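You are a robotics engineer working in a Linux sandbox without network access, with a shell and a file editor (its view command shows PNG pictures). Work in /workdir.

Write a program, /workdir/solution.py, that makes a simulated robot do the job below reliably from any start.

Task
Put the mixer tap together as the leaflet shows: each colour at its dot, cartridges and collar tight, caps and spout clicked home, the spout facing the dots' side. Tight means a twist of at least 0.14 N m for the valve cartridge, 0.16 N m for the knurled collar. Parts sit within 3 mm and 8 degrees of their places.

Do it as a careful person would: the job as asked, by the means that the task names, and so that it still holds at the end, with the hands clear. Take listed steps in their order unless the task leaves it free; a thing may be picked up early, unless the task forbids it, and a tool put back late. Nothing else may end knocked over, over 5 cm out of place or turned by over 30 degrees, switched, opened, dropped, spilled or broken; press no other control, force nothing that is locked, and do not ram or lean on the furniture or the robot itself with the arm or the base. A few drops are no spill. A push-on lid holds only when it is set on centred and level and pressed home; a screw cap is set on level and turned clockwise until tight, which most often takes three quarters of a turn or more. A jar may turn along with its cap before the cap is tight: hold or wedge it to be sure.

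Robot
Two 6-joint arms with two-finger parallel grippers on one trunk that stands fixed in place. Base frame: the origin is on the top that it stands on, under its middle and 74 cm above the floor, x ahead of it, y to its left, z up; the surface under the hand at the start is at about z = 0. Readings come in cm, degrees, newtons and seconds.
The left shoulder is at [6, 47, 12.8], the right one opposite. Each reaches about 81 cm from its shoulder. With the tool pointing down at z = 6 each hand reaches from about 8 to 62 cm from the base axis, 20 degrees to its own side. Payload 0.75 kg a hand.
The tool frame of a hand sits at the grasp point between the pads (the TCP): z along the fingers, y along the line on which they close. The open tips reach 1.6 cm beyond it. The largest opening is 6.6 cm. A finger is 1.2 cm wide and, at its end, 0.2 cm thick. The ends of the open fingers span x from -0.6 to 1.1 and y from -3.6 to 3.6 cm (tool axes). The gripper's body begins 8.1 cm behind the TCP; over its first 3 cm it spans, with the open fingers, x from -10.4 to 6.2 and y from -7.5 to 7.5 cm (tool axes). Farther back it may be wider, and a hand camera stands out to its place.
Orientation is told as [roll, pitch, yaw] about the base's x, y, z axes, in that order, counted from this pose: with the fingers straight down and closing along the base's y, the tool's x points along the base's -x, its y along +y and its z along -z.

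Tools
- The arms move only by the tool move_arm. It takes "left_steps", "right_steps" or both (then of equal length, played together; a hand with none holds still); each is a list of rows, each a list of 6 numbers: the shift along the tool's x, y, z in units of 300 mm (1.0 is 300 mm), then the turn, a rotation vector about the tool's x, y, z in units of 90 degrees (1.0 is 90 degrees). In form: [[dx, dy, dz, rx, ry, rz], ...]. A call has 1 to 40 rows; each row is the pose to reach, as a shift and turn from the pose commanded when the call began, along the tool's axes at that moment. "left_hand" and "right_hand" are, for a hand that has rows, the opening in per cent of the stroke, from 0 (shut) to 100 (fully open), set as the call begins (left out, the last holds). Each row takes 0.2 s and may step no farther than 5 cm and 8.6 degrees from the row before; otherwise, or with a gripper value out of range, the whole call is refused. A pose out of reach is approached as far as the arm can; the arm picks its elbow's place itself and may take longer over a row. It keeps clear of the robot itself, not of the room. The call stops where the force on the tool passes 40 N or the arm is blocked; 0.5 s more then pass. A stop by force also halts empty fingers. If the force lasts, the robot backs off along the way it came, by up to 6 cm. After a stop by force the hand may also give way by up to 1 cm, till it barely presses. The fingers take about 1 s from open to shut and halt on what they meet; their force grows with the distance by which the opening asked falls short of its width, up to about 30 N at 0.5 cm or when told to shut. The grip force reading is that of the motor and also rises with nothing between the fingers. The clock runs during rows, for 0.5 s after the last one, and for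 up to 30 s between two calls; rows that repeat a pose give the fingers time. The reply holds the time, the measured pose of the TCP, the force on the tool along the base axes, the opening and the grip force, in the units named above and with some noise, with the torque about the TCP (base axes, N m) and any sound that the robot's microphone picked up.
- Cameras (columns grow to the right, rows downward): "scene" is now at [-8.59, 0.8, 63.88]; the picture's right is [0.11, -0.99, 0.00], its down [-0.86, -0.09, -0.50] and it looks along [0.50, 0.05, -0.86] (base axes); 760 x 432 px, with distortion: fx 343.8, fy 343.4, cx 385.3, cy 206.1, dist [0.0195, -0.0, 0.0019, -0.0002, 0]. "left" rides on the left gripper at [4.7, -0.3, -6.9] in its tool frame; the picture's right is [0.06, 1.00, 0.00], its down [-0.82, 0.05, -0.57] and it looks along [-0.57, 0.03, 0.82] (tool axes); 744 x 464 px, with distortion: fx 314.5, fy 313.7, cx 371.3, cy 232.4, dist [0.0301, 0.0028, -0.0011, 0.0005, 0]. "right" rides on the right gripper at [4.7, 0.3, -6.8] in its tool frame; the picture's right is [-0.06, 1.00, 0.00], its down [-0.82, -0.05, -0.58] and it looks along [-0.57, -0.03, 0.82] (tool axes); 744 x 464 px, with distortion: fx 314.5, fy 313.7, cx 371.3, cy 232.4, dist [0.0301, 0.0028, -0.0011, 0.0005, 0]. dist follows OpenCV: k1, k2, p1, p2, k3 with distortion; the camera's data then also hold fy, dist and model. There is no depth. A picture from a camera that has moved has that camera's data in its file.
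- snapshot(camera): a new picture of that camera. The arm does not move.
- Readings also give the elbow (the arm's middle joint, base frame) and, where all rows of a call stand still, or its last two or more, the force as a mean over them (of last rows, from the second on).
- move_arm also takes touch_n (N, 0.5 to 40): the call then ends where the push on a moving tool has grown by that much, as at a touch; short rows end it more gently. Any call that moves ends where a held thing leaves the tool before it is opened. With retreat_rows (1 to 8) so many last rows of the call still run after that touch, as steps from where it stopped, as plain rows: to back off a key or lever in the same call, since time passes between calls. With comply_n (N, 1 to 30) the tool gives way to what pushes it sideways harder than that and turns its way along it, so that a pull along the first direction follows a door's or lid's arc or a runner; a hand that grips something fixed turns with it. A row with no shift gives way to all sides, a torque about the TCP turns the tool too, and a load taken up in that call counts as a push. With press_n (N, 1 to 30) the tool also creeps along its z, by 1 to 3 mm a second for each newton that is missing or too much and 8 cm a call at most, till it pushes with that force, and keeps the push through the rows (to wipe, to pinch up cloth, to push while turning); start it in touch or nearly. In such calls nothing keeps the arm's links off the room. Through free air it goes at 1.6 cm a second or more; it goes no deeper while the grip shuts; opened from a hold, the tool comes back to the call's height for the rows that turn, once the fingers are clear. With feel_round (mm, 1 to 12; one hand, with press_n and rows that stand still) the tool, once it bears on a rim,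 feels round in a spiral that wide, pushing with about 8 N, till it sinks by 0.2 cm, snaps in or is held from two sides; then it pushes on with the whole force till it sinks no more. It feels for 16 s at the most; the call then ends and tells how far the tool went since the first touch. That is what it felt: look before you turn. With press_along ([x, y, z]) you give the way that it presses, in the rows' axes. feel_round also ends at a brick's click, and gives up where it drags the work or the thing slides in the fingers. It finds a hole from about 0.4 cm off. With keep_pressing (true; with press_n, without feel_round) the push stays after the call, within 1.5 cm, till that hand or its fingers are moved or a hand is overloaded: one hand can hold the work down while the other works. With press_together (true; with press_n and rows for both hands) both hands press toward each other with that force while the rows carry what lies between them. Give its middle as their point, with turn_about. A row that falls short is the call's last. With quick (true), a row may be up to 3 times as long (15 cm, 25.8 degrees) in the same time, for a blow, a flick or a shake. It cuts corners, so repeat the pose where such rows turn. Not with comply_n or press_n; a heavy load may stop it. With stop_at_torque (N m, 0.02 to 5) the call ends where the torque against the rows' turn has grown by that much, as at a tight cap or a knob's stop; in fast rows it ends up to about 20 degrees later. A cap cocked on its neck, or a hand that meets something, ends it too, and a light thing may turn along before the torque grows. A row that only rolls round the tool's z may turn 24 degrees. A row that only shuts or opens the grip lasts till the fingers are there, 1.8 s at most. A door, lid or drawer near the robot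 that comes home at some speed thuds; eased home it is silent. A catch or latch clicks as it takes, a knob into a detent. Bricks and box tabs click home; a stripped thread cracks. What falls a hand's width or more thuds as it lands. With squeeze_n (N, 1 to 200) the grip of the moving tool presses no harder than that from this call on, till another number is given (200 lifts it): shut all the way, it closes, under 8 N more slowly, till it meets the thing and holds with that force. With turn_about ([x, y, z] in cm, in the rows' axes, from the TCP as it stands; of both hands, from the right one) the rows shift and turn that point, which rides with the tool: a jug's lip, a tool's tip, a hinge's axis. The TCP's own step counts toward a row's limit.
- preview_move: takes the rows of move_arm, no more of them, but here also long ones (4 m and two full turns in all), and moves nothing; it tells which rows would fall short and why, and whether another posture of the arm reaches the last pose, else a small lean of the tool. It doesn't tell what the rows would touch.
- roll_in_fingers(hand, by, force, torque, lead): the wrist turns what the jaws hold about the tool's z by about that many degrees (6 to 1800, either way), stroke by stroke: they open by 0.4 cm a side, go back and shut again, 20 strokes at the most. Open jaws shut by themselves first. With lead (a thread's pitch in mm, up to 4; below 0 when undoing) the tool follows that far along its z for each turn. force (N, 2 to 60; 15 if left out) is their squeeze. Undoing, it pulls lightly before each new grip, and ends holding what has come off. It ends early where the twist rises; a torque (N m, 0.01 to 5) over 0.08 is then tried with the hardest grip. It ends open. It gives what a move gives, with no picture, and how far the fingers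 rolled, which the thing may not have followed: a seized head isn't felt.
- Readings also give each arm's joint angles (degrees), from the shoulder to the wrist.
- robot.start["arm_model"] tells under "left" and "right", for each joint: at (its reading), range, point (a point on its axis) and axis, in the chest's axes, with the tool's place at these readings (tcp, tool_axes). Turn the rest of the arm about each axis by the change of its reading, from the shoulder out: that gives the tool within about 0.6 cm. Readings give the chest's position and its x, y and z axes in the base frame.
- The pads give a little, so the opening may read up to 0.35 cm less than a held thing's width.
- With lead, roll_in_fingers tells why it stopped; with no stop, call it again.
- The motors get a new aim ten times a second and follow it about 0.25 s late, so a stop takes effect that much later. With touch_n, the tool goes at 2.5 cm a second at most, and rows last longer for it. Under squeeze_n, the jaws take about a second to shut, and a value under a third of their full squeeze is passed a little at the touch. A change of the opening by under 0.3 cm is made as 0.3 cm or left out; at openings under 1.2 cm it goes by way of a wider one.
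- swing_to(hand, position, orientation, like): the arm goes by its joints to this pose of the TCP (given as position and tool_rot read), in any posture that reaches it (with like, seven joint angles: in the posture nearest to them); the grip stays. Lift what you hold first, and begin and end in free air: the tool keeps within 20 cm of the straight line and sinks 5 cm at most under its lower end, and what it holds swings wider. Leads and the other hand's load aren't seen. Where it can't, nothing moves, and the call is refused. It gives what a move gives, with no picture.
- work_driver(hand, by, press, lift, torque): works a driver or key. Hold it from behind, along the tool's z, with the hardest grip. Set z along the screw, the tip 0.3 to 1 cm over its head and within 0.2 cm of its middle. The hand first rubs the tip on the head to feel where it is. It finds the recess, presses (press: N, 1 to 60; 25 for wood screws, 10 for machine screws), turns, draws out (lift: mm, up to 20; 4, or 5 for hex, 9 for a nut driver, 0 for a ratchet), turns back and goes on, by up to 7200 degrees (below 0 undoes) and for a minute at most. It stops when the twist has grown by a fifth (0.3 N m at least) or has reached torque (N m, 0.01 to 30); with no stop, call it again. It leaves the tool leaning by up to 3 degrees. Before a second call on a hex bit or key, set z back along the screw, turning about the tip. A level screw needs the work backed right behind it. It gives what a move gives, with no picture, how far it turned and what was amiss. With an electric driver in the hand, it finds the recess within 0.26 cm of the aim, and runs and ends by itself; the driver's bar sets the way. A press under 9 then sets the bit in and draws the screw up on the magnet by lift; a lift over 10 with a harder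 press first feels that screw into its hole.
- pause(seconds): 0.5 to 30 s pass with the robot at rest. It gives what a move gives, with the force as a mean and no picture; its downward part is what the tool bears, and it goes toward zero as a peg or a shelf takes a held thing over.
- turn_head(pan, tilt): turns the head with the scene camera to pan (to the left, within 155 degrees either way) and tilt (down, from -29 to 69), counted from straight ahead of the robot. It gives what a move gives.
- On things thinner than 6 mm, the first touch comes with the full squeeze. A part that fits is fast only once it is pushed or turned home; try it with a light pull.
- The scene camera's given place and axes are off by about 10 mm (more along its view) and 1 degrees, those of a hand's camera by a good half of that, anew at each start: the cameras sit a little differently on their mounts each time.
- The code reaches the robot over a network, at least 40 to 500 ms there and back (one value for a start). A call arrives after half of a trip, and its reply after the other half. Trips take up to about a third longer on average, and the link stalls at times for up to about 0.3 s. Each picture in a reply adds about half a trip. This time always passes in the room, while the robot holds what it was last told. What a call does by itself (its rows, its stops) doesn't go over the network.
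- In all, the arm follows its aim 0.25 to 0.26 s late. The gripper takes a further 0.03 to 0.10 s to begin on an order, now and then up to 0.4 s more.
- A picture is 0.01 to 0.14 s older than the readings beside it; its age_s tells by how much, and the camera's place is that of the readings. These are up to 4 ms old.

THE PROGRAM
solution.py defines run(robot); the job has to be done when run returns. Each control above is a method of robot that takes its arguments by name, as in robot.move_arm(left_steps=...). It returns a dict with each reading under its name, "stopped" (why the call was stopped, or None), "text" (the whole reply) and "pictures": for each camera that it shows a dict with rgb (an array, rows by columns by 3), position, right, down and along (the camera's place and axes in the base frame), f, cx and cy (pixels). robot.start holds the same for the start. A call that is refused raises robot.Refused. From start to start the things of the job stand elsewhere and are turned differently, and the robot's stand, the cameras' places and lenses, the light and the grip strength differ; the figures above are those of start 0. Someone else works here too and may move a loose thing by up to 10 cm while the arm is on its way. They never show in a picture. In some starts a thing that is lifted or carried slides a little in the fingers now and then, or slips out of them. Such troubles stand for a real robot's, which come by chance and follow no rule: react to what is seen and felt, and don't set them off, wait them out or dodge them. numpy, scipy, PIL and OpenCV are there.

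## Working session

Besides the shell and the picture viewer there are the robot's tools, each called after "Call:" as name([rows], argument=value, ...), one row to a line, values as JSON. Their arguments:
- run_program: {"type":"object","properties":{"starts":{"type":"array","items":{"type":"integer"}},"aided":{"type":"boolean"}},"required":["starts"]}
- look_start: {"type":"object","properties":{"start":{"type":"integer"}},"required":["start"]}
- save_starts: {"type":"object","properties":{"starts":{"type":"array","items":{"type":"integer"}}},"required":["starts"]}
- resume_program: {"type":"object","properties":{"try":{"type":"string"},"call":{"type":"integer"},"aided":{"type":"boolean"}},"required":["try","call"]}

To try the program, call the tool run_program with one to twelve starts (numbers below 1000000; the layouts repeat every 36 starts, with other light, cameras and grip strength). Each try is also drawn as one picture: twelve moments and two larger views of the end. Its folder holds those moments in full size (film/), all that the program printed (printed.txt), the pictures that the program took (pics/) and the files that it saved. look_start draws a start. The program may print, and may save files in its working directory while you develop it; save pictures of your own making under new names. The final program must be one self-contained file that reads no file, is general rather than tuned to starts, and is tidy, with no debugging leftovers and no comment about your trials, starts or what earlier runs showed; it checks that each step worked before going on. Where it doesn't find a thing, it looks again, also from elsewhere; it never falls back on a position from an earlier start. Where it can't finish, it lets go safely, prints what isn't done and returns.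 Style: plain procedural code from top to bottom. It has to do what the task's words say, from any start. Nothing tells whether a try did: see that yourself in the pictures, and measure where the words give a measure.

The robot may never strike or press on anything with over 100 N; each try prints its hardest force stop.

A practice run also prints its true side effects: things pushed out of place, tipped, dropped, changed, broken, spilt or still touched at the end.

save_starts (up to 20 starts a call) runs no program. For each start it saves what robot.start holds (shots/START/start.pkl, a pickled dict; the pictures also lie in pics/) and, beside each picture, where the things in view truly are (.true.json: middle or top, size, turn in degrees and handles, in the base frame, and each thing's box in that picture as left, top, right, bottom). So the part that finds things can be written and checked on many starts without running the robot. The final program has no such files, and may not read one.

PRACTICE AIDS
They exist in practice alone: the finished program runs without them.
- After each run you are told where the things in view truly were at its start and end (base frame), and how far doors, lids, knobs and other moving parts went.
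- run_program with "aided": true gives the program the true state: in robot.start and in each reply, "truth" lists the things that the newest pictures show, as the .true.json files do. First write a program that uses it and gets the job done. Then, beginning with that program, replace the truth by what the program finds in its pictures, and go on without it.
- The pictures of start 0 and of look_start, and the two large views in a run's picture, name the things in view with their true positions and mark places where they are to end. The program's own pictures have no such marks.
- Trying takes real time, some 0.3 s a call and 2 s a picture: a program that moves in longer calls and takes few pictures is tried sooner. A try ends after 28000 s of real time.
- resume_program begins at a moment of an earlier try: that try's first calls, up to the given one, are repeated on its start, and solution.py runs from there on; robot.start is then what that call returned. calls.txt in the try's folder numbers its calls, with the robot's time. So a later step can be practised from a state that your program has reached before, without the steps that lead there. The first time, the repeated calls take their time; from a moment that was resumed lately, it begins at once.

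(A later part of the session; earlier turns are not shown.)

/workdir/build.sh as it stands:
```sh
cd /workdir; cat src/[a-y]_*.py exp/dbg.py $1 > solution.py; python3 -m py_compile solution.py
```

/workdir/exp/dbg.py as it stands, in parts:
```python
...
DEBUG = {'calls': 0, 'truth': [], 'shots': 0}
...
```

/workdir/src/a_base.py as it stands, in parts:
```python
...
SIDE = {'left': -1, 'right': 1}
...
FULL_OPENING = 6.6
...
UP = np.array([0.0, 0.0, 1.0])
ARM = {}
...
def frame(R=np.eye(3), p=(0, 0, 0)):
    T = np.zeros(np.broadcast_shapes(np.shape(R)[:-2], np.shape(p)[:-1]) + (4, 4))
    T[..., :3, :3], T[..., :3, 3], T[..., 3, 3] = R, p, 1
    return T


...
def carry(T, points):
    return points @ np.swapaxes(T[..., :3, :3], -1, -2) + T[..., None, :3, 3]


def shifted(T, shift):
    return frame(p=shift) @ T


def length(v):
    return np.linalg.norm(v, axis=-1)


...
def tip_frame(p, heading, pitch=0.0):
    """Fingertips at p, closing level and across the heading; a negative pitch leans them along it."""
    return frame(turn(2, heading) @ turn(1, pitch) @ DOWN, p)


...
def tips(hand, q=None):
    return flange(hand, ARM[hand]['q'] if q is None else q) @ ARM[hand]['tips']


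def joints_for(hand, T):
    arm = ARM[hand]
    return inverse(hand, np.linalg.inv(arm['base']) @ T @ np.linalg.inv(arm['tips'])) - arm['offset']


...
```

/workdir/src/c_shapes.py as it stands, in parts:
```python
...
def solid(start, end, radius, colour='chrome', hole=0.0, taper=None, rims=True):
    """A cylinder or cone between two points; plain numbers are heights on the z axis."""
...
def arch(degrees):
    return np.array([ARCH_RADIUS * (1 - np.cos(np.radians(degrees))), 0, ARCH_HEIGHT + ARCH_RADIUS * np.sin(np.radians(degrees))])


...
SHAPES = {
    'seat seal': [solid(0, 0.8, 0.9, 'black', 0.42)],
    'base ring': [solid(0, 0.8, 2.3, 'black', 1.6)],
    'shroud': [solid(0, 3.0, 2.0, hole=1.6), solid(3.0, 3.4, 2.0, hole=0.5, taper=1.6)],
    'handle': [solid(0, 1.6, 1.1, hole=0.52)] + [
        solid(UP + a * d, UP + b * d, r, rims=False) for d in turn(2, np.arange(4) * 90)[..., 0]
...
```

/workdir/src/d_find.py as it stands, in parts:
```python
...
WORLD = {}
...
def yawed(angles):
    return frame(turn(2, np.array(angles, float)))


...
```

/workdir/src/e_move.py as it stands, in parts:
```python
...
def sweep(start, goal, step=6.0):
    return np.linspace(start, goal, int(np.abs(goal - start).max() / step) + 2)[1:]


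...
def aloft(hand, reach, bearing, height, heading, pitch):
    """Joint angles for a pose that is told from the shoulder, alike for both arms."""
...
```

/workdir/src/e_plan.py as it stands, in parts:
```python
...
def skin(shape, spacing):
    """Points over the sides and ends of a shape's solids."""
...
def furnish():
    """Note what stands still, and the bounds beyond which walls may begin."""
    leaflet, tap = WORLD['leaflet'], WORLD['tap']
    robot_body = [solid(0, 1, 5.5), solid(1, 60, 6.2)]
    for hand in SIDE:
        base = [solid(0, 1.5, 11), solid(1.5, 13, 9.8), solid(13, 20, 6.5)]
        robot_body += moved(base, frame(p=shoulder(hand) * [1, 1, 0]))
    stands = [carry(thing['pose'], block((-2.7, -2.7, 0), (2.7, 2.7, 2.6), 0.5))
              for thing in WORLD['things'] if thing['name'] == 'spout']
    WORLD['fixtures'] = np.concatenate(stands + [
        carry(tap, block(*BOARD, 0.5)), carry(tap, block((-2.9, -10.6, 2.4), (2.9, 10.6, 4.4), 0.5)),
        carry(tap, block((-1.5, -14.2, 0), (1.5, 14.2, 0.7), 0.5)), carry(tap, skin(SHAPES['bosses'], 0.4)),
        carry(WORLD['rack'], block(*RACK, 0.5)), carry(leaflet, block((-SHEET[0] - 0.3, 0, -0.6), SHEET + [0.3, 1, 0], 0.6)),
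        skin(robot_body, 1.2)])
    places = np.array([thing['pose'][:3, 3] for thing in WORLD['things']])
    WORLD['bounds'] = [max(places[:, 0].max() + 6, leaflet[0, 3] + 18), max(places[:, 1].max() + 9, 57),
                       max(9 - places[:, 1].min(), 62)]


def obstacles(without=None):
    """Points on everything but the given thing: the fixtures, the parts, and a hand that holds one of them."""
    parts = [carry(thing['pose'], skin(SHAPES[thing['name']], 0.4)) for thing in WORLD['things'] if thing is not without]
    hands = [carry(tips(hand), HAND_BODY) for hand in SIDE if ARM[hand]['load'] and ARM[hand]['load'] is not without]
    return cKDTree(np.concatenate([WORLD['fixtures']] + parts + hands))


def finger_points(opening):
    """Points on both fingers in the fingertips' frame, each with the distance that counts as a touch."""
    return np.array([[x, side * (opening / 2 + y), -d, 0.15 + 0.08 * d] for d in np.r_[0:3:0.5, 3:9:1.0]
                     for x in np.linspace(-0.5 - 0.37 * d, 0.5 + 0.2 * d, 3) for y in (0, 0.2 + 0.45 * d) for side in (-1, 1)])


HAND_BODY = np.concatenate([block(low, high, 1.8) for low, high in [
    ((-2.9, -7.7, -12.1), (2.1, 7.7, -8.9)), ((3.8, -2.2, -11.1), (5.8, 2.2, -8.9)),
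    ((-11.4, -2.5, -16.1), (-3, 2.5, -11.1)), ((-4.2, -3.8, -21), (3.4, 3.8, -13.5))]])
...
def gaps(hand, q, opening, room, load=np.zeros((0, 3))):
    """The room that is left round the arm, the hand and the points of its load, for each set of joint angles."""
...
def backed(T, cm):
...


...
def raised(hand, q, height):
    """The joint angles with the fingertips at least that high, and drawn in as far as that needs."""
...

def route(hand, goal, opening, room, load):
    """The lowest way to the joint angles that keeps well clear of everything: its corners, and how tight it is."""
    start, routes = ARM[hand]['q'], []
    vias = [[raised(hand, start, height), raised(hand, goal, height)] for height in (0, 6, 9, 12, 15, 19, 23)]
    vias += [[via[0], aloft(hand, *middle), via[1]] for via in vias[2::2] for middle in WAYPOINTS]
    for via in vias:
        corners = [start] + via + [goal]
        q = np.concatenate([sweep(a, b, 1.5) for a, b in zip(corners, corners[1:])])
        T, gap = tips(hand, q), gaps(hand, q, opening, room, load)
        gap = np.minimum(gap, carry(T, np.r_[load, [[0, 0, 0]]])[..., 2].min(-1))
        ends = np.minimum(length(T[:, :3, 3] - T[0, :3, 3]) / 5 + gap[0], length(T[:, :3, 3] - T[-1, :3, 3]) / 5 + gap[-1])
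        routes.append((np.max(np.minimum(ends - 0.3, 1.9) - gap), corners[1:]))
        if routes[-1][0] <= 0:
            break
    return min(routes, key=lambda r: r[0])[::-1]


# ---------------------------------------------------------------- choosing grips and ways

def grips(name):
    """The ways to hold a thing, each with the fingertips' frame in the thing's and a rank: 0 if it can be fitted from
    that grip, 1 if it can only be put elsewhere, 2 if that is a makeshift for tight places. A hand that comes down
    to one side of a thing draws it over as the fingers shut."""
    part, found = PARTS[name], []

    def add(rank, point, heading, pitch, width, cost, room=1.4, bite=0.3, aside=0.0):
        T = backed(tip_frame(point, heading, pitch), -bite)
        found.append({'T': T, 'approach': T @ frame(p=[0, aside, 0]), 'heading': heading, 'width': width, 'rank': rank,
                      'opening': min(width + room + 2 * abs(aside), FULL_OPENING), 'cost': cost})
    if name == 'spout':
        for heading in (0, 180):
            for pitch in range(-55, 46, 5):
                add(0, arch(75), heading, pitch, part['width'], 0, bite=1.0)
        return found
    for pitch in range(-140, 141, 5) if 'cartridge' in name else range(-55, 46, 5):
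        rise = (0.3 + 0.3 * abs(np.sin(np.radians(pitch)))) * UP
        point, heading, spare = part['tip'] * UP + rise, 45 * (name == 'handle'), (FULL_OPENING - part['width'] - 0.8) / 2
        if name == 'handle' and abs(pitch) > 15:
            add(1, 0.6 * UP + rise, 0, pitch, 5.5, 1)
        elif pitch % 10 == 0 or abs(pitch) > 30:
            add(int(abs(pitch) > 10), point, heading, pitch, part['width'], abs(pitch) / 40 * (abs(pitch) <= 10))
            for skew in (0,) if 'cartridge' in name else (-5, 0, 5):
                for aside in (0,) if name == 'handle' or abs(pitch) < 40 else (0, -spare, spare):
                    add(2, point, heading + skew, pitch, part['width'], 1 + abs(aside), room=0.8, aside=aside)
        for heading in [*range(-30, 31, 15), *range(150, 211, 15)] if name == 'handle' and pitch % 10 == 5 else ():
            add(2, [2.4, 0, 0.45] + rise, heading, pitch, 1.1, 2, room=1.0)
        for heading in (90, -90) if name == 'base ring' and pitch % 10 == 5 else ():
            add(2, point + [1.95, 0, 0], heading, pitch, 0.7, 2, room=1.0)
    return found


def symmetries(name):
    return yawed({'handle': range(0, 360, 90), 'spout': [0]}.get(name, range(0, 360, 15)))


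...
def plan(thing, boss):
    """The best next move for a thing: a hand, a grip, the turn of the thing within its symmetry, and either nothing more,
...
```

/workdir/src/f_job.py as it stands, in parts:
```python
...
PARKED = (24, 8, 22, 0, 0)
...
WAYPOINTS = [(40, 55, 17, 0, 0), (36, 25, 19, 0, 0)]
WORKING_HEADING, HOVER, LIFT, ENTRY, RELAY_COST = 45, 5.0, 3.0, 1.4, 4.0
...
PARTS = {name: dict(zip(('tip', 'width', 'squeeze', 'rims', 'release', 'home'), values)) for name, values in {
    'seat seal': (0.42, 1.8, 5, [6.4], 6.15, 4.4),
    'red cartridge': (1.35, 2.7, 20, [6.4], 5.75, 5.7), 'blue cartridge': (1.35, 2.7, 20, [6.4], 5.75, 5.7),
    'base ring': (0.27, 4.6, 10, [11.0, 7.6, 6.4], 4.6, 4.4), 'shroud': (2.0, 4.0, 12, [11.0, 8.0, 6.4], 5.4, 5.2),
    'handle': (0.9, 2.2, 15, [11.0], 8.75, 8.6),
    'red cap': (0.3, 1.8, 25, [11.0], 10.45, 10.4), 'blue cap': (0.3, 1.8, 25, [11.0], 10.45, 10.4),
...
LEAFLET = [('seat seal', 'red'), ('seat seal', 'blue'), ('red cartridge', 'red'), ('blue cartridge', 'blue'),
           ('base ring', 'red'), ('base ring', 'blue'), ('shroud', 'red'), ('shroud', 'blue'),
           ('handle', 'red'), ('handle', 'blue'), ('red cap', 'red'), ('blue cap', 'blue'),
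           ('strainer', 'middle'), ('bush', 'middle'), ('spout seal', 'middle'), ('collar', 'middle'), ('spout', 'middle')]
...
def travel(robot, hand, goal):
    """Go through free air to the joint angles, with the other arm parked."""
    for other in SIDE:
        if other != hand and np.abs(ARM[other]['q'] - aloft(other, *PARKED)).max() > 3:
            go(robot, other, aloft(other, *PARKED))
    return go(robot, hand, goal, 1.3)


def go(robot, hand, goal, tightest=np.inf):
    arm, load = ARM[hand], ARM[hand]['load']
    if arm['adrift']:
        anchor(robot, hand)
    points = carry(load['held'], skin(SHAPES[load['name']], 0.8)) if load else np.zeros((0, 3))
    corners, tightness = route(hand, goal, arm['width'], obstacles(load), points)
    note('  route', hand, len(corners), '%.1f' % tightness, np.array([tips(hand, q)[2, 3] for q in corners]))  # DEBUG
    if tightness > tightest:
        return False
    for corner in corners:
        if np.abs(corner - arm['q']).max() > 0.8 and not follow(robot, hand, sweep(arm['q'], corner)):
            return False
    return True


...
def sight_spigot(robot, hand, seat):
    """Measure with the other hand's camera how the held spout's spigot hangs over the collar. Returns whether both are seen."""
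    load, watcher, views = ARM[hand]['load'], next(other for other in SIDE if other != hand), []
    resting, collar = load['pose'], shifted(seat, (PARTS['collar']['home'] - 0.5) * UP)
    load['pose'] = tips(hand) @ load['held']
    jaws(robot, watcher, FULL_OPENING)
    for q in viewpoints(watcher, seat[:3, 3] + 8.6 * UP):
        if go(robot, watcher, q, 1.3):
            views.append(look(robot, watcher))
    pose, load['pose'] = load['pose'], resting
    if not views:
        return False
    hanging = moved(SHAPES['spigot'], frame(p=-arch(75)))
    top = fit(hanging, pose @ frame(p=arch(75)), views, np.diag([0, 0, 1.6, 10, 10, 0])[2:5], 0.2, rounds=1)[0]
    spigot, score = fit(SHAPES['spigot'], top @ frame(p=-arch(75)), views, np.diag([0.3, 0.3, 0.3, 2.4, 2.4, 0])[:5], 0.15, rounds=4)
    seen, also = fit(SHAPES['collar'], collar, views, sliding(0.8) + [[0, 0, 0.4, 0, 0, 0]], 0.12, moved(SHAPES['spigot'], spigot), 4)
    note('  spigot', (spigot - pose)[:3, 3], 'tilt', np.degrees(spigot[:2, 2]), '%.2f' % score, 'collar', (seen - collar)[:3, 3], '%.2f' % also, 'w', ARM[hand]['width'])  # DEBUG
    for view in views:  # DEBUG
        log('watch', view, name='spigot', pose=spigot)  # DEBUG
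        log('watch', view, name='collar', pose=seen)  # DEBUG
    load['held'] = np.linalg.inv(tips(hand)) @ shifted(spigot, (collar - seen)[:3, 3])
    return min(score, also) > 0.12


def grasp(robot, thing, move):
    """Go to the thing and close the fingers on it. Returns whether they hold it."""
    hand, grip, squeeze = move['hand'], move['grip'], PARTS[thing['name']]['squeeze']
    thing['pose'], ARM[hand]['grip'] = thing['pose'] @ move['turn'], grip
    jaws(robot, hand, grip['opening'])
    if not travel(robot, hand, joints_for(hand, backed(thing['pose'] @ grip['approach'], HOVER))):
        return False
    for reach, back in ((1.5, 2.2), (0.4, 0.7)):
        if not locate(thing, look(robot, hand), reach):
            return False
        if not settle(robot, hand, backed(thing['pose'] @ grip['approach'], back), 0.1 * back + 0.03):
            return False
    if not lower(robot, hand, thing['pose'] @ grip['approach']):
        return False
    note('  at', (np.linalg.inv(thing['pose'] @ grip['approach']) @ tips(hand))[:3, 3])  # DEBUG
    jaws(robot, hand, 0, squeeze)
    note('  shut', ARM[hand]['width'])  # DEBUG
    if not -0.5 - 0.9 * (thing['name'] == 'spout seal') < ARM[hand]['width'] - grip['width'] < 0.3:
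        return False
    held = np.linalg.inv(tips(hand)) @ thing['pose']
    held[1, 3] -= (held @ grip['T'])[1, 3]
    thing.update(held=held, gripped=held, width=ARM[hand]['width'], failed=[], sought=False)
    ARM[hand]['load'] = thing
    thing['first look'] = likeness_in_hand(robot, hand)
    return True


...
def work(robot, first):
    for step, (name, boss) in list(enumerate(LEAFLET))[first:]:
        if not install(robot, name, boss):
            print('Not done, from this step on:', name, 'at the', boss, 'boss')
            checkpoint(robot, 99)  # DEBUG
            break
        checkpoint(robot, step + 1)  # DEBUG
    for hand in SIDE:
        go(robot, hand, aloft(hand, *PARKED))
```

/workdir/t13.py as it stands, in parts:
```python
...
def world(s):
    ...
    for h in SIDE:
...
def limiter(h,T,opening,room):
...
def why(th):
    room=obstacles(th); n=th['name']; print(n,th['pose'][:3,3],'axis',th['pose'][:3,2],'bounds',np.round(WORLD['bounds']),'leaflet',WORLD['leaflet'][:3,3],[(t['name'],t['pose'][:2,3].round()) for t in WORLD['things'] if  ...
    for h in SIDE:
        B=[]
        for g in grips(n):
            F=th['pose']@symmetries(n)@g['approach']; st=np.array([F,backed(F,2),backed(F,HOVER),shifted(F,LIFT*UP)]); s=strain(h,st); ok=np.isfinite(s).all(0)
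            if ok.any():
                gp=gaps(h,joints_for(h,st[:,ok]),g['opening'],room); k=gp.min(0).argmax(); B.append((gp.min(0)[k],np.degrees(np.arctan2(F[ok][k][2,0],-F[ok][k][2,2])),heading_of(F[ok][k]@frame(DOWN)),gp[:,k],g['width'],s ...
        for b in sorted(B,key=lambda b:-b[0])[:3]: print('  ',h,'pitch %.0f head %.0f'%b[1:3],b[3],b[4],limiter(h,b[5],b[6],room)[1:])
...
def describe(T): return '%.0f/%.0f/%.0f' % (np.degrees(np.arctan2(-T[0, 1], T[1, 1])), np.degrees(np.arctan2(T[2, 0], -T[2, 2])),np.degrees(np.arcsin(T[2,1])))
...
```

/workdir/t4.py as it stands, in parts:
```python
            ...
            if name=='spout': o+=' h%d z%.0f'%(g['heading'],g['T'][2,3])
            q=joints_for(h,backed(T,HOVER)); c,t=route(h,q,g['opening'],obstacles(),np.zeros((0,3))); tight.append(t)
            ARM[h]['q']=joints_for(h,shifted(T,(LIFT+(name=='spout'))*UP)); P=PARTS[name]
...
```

```bash
cd /workdir && python3 - <<'E'
p='src/e_plan.py'; s=open(p).read()
s=s.replace("base = [solid(0, 1.5, 11), solid(1.5, 13, 9.8), solid(13, 20, 6.5)]","base = [solid(0, 1.5, 11.1), solid(1.5, 13, 10.6), solid(13, 20, 6.5)]")
s=s.replace('''    return np.array([[x, side * (opening / 2 + y), -d, 0.15 + 0.08 * d] for d in np.r_[0:3:0.5, 3:9:1.0]
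                     for x in np.linspace(-0.5 - 0.37 * d, 0.5 + 0.2 * d, 3) for y in (0, 0.2 + 0.45 * d) for side in (-1, 1)])
''','''    return np.array([[x, side * (opening / 2 + y), -d, 0.15 + 0.08 * taper]
                     for d in np.r_[0:3:0.5, 3:13:1.0] for taper in [min(d, 8.8)] for side in (-1, 1)
                     for x in np.linspace(max(-0.5 - 0.37 * d, -3.4), 0.5 + 0.2 * taper, 3) for y in (0, 0.2 + 0.45 * taper)])
''')
s=s.replace("((-2.9, -7.7, -12.1), (2.1, 7.7, -8.9))","((-2.9, -5.4, -12.1), (2.1, 5.4, -8.9))")
s=s.replace('''    hands = [carry(tips(hand), HAND_BODY) for hand in SIDE if ARM[hand]['load'] and ARM[hand]['load'] is not without]
''','''    hands = [carry(tips(hand), np.r_[HAND_BODY, finger_points(ARM[hand]['width'])[:, :3]])
             for hand in SIDE if ARM[hand]['load'] and ARM[hand]['load'] is not without]
''')
old=s[s.index("def grips(name):"):s.index("def symmetries(name):")]
new='''def grips(name):
    """The ways to hold a thing, each with the fingertips' frame in the thing's and a rank: 0 if it can be fitted from
    that grip, 1 if it can only be put elsewhere, 2 if that is a makeshift for tight places."""
    part, found = PARTS[name], []

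    def add(rank, point, heading, pitch, width, cost, room=1.4, bite=0.3):
        found.append({'T': backed(tip_frame(point, heading, pitch), -bite), 'heading': heading, 'width': width,
                      'opening': min(width + room, FULL_OPENING), 'rank': rank, 'cost': cost})
    if name == 'spout':
        for heading in (0, 180):
            for pitch in range(-55, 46, 5):
                add(0, arch(75), heading, pitch, part['width'], 0, bite=1.0)
        return found
    for pitch in range(-140, 141, 5) if 'cartridge' in name else range(-55, 46, 5):
        rise = (0.3 + 0.3 * abs(np.sin(np.radians(pitch)))) * UP
        point, heading = part['tip'] * UP + rise, 45 * (name == 'handle')
        if name == 'handle' and abs(pitch) > 15:
            add(1, 0.6 * UP + rise, 0, pitch, 5.5, 1)
        elif pitch % 10 == 0 or abs(pitch) > 30:
            add(int(abs(pitch) > 10), point, heading, pitch, part['width'], abs(pitch) / 40 * (abs(pitch) <= 10))
            for skew in (0,) if 'cartridge' in name else (-5, 0, 5):
                add(2, point, heading + skew, pitch, part['width'], 1, room=0.7)
        for heading in [*range(-30, 31, 15), *range(150, 211, 15)] if name == 'handle' and pitch % 10 == 5 else ():
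            add(2, [2.4, 0, 0.45] + rise, heading, pitch, 1.1, 2, room=1.0)
        for heading in (90, -90) if name == 'base ring' and pitch % 10 == 5 else ():
            add(2, point + [1.95, 0, 0], heading, pitch, 0.7, 2, room=1.0)
    return found


'''
s=s.replace(old,new).replace("grip['approach']","grip['T']")
open(p,'w').write(s)
p='src/f_job.py'; s=open(p).read()
s=s.replace("['approach']","['T']"); open(p,'w').write(s)
E
sed -i "s/g\['approach'\]/g['T']/" t13.py; python3 t13.py;  (python3 t4.py 0 & python3 t4.py 1; wait)
```

```text
1 handle right 4.4 0 2.2 -51/10/0 False 0.3s
2 red cartridge left 18.1 1 2.7 -107/0/0 [46.8 11.7] 1.9s
7 handle right 8.1 2 1.1 24/35/0 [ 15.6 -29.6] 0.4s
9 bush right 5.6 1 2.5 120/-30/0 [22.8  6.4] 0.9s
blue cap [-0.3  35.98  0.  ] axis [0. 0. 1.] bounds [66. 69. 62.] leaflet [47.85 16.06  0.  ] []
   left pitch -50 head 145 [-0.49 -0.49  0.16 -0.47] 1.8 ('fing', array([ 8.1, 36.6, 10.7]))
   left pitch -55 head 145 [-0.51 -0.49  0.71 -0.52] 1.8 ('body', array([ 8.1, 36.6, 11.8]))
   left pitch -55 head 150 [-0.48 -0.43 -0.22 -0.56] 1.8 ('body', array([ 8.8, 36.8, 10.7]))
1 16s redge:l-0(14)l-50l10 bldge:l35(11)r0 hadle:r10(4) spout:r-5 h180 z13 r-10/-10(0)
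2 17s redge:l0(18)r-50l0 bldge:l0(14)r-50r0 shoud:l10!-0.1,0.2 spout:r-15 h180 z13 r-40/-40(2)
3 18s redge:l-45(10)l0 bldge:l0(14)r-50r0 spout:r-15 h180 z13 r-50/-50(2)
4 22s redge:l-10(14)l-50l0 bldge:l5(14)l-50l0 baing:l0!0.4,0.3 hadle:l-50(10)l0 blcap:NONE[-0. 36.] spout:l-35 h0 z14 l-30/-30(0)
6 11s redge:l-45l10 bldge:l-50(11)r0 spout:r-15 h180 z13 r-40/-40(1)
5 20s redge:l10(18)r-50l0 bldge:l10(14)l-50l0 spout:r-35 h180 z14!-0.1,0.8 l-60/-60(0)
8 14s redge:l35l0 bldge:l35(11)r0 spout:r-15 h180 z13 r-33/-50(5) l-17/-17(1)
7 21s redge:r35l0 bldge:l35(12)r0 blcap:l-20!0.3,1.6r0 stner:l20l0!-0.3,1.8 spout:r-5 h180 z13 r-10/-10(0)
15 15s redge:l0 bldge:l35r0 stner:l0!0.4,0.4 spout:r-15 h180 z13 r-40/-40(2)
9 13s redge:l5(14)l40l0 bldge:l40r0 spout:r-15 h180 z13 r-40/-40(1)
```

```bash
cd /workdir && cat > t20.py <<'E'
from t13 import *
import t13
s=int(sys.argv[1]); world(s)
def prof(h,corners,op,room,load):
    c=[ARM[h]['q']]+list(corners); q=np.concatenate([sweep(a,b,3) for a,b in zip(c,c[1:])]); g=gaps(h,q,op,room,load); k=g.argmin()
    print('   corners',[tips(h,x)[:3,3].round(1) for x in c],'min %.1f at'%g[k],tips(h,q[k])[:3,3],limiter(h,tips(h,q[k]),op,room))
for name,boss in LEAFLET:
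    loose=[t for t in WORLD['things'] if t['name']==name and not t.get('fitted')]
    th=max(loose,key=lambda t:(t['pose']-WORLD['tap'])[1,3]*WORLD['bosses'][boss])
    for k in range(5 if name in sys.argv[2].split(',') else 0):
        m=plan(th,boss); h,g=m['hand'],m['grip']; T=th['pose']@m['turn']@g['T']
        ARM[h]['q']=joints_for(h,shifted(T,(LIFT+1.7*(name=='spout'))*UP)); P=PARTS[name]
        goal=shifted(m['place'],LIFT*UP) if m['place'] is not None else shifted(WORLD['seats'].get((h,boss),WORLD['tap'])@yawed(m['angle']),(P['rims'][0]+ENTRY)*UP)
        q=joints_for(h,goal@g['T']); ld=carry(np.linalg.inv(g['T']),skin(SHAPES[name],.8)); c,t=route(h,q,g['width'],obstacles(th),ld)
        print(name,h,describe(T),th['pose'][:2,3],'->',describe(goal@g['T']),goal[:3,3],'tight %.1f'%t, ARM[h]['q'].round(), q.round())
        if t>.3: prof(h,c,g['width'],obstacles(th),ld)
        if m['place'] is None: break
        th['pose']=m['place']
    th['pose']=shifted(WORLD['tap']@frame(p=[0,WORLD['bosses'][boss],0]),PARTS[name]['home']*UP); th['fitted']=True
E
python3 t20.py 7 'blue cap,strainer'; python3 t20.py 5 spout
```

```text
blue cap left -135/-20/0 [ 8.84 22.78] -> -60/-20/0 [42.  -5.6  3. ] tight 1.6 [ 68. -15. 145.  27.  43. -82.] [55. 51. 45.  3. 63. -3.]
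   corners [array([ 8.8, 22.7,  3.4]), array([ 8.8, 22.7,  6. ]), array([42.1, -5.7,  6. ]), array([42.1, -5.7,  3.4])] min 0.3 at [26.96  2.06 10.01] (np.float64(0.266437720465317), 'fing', array([28.6,  2.7, 10. ]))
blue cap right 45/0/0 [42.  -5.6] -> 45/0/0 [29.03 -9.54 12.4 ] tight -0.1 [49. 46. 53.  0. 80.  1.] [58. 18. 82.  0. 79. 10.]
strainer left 30/20/0 [13.82  5.58] -> -45/20/0 [20.4 35.2  3. ] tight -0.1 [ 69.  18. 104.  24.  56.  89.] [ 41.  -5. 135.  -1.  68.  -0.]
strainer left -45/0/0 [20.4 35.2] -> -45/0/0 [29.02 -2.04  8.8 ] tight 1.8 [ 39. -20. 147.   1.  52.  -3.] [64. 42. 48.  1. 88. 23.]
   corners [array([20.4, 35.2,  3.4]), array([20.4, 35.2,  9. ]), array([28.9, 14.2, 17. ]), array([29. , -2. ,  9.2]), array([29. , -2. ,  9.2])] min 0.1 at [20.4 35.2  9. ] (np.float64(0.062095403109225344), 'bounds arm', 0)
spout right 90/-35/0 [44.46 -9.1 ] -> 60/-35/0 [33.88 13.    9.2 ] tight 0.8 [ 31.  19.  78.  32.  67. -66.] [66. 35. 41. -4. 67.  8.]
   corners [array([ 44.5, -11.7,  18.2]), array([ 44.5, -11.7,  23. ]), array([32.6, 10.7, 23. ]), array([32.6, 10.7, 22.7])] min 1.1 at [37.33  4.97 22.39] (np.float64(10.46356960904288), 'fing', array([34.8,  5.4, 11.6]))
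```

```bash
cd /workdir && python3 - <<'E'
p='src/e_plan.py'; s=open(p).read()
old=s[s.index("def route("):s.index("# ---------------------------------------------------------------- choosing")]
new='''def route(hand, goal, opening, room, load):
    """The lowest way to the joint angles that keeps well clear of everything: its corners, and whether it is free."""
    start, routes = ARM[hand]['q'], []
    vias = [[raised(hand, start, height), raised(hand, goal, height)] for height in (0, 6, 9, 12, 15, 19, 23, 26)]
    vias += [[via[0], aloft(hand, *middle), via[1]] for via in vias[2::2] for middle in WAYPOINTS]
    for via in vias:
        corners = [start] + via + [goal]
        q = np.concatenate([sweep(a, b, 1.5) for a, b in zip(corners, corners[1:])])
        T, gap = tips(hand, q), gaps(hand, q, opening, room, load)
        gap = np.minimum(gap, carry(T, np.r_[load, [[0, 0, 0]]])[..., 2].min(-1))
        ends = np.minimum(length(T[:, :3, 3] - T[0, :3, 3]) / 5 + gap[0], length(T[:, :3, 3] - T[-1, :3, 3]) / 5 + gap[-1])
        lack = np.maximum(np.minimum(ends - 0.3, 1.9) - gap, 0)
        routes.append((np.sum(lack ** 3), corners[1:], np.all((gap > 0) | (lack < 0.3))))
        DEBUG['lack'] = routes[-1] is min(routes, key=lambda r: r[0]) and (lack.max(), gap[lack.argmax()]) or DEBUG['lack']  # DEBUG
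        if lack.max() == 0:
            break
    return min(routes, key=lambda r: r[0])[1:]


'''
s=s.replace(old,new); open(p,'w').write(s)
p='src/f_job.py'; s=open(p).read()
s=s.replace("return go(robot, hand, goal, 1.3)","return go(robot, hand, goal)")
s=s.replace("def go(robot, hand, goal, tightest=np.inf):","def go(robot, hand, goal, anyhow=False):")
s=s.replace("corners, tightness = route(","corners, free = route(")
s=s.replace("""len(corners), '%.1f' % tightness,""","""len(corners), 'lack %.1f gap %.1f' % DEBUG['lack'],""")
s=s.replace("    if tightness > tightest:\n","    if not free and not anyhow:\n")
s=s.replace("go(robot, other, aloft(other, *PARKED))","go(robot, other, aloft(other, *PARKED), anyhow=True)")
s=s.replace("go(robot, watcher, q, 1.3)","go(robot, watcher, q)")
s=s.replace("        go(robot, hand, aloft(hand, *PARKED))","        go(robot, hand, aloft(hand, *PARKED), anyhow=True)")
open(p,'w').write(s)
for p in ('t4.py','t20.py'):
    s=open(p).read()
    s=s.replace("; tight.append(t)","; tight.append(DEBUG['lack'][0])").replace("obstacles(th),ld)\n        print","obstacles(th),ld); t=DEBUG['lack'][0]\n        print"); open(p,'w').write(s)
E
python3 t20.py 7 'blue cap,strainer'
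```

```text
blue cap left -135/-20/0 [ 8.84 22.78] -> -60/-20/0 [42.  -5.6  3. ] tight 1.8 [ 68. -15. 145.  27.  43. -82.] [55. 51. 45.  3. 63. -3.]
   corners [array([ 8.8, 22.7,  3.4]), array([ 8.8, 22.7,  9. ]), array([42.1, -5.7,  9. ]), array([42.1, -5.7,  3.4])] min 0.1 at [ 8.77 22.7   9.  ] (np.float64(0.05755386077574087), 'bounds arm', 0)
blue cap right 45/0/0 [42.  -5.6] -> 45/0/0 [29.03 -9.54 12.4 ] tight 0.0 [49. 46. 53.  0. 80.  1.] [58. 18. 82.  0. 79. 10.]
strainer left 30/20/0 [13.82  5.58] -> -45/20/0 [20.4 35.2  3. ] tight 0.0 [ 69.  18. 104.  24.  56.  89.] [ 41.  -5. 135.  -1.  68.  -0.]
strainer left -45/0/0 [20.4 35.2] -> -45/0/0 [29.02 -2.04  8.8 ] tight 1.8 [ 39. -20. 147.   1.  52.  -3.] [64. 42. 48.  1. 88. 23.]
   corners [array([20.4, 35.2,  3.4]), array([20.4, 35.2,  9. ]), array([38.6, 31.8, 19. ]), array([29. , -2. ,  9.2]), array([29. , -2. ,  9.2])] min 0.1 at [20.4 35.2  9. ] (np.float64(0.062095403109225344), 'bounds arm', 0)
```

```bash
cd /workdir && sh build.sh
```

```text
(no output)
```

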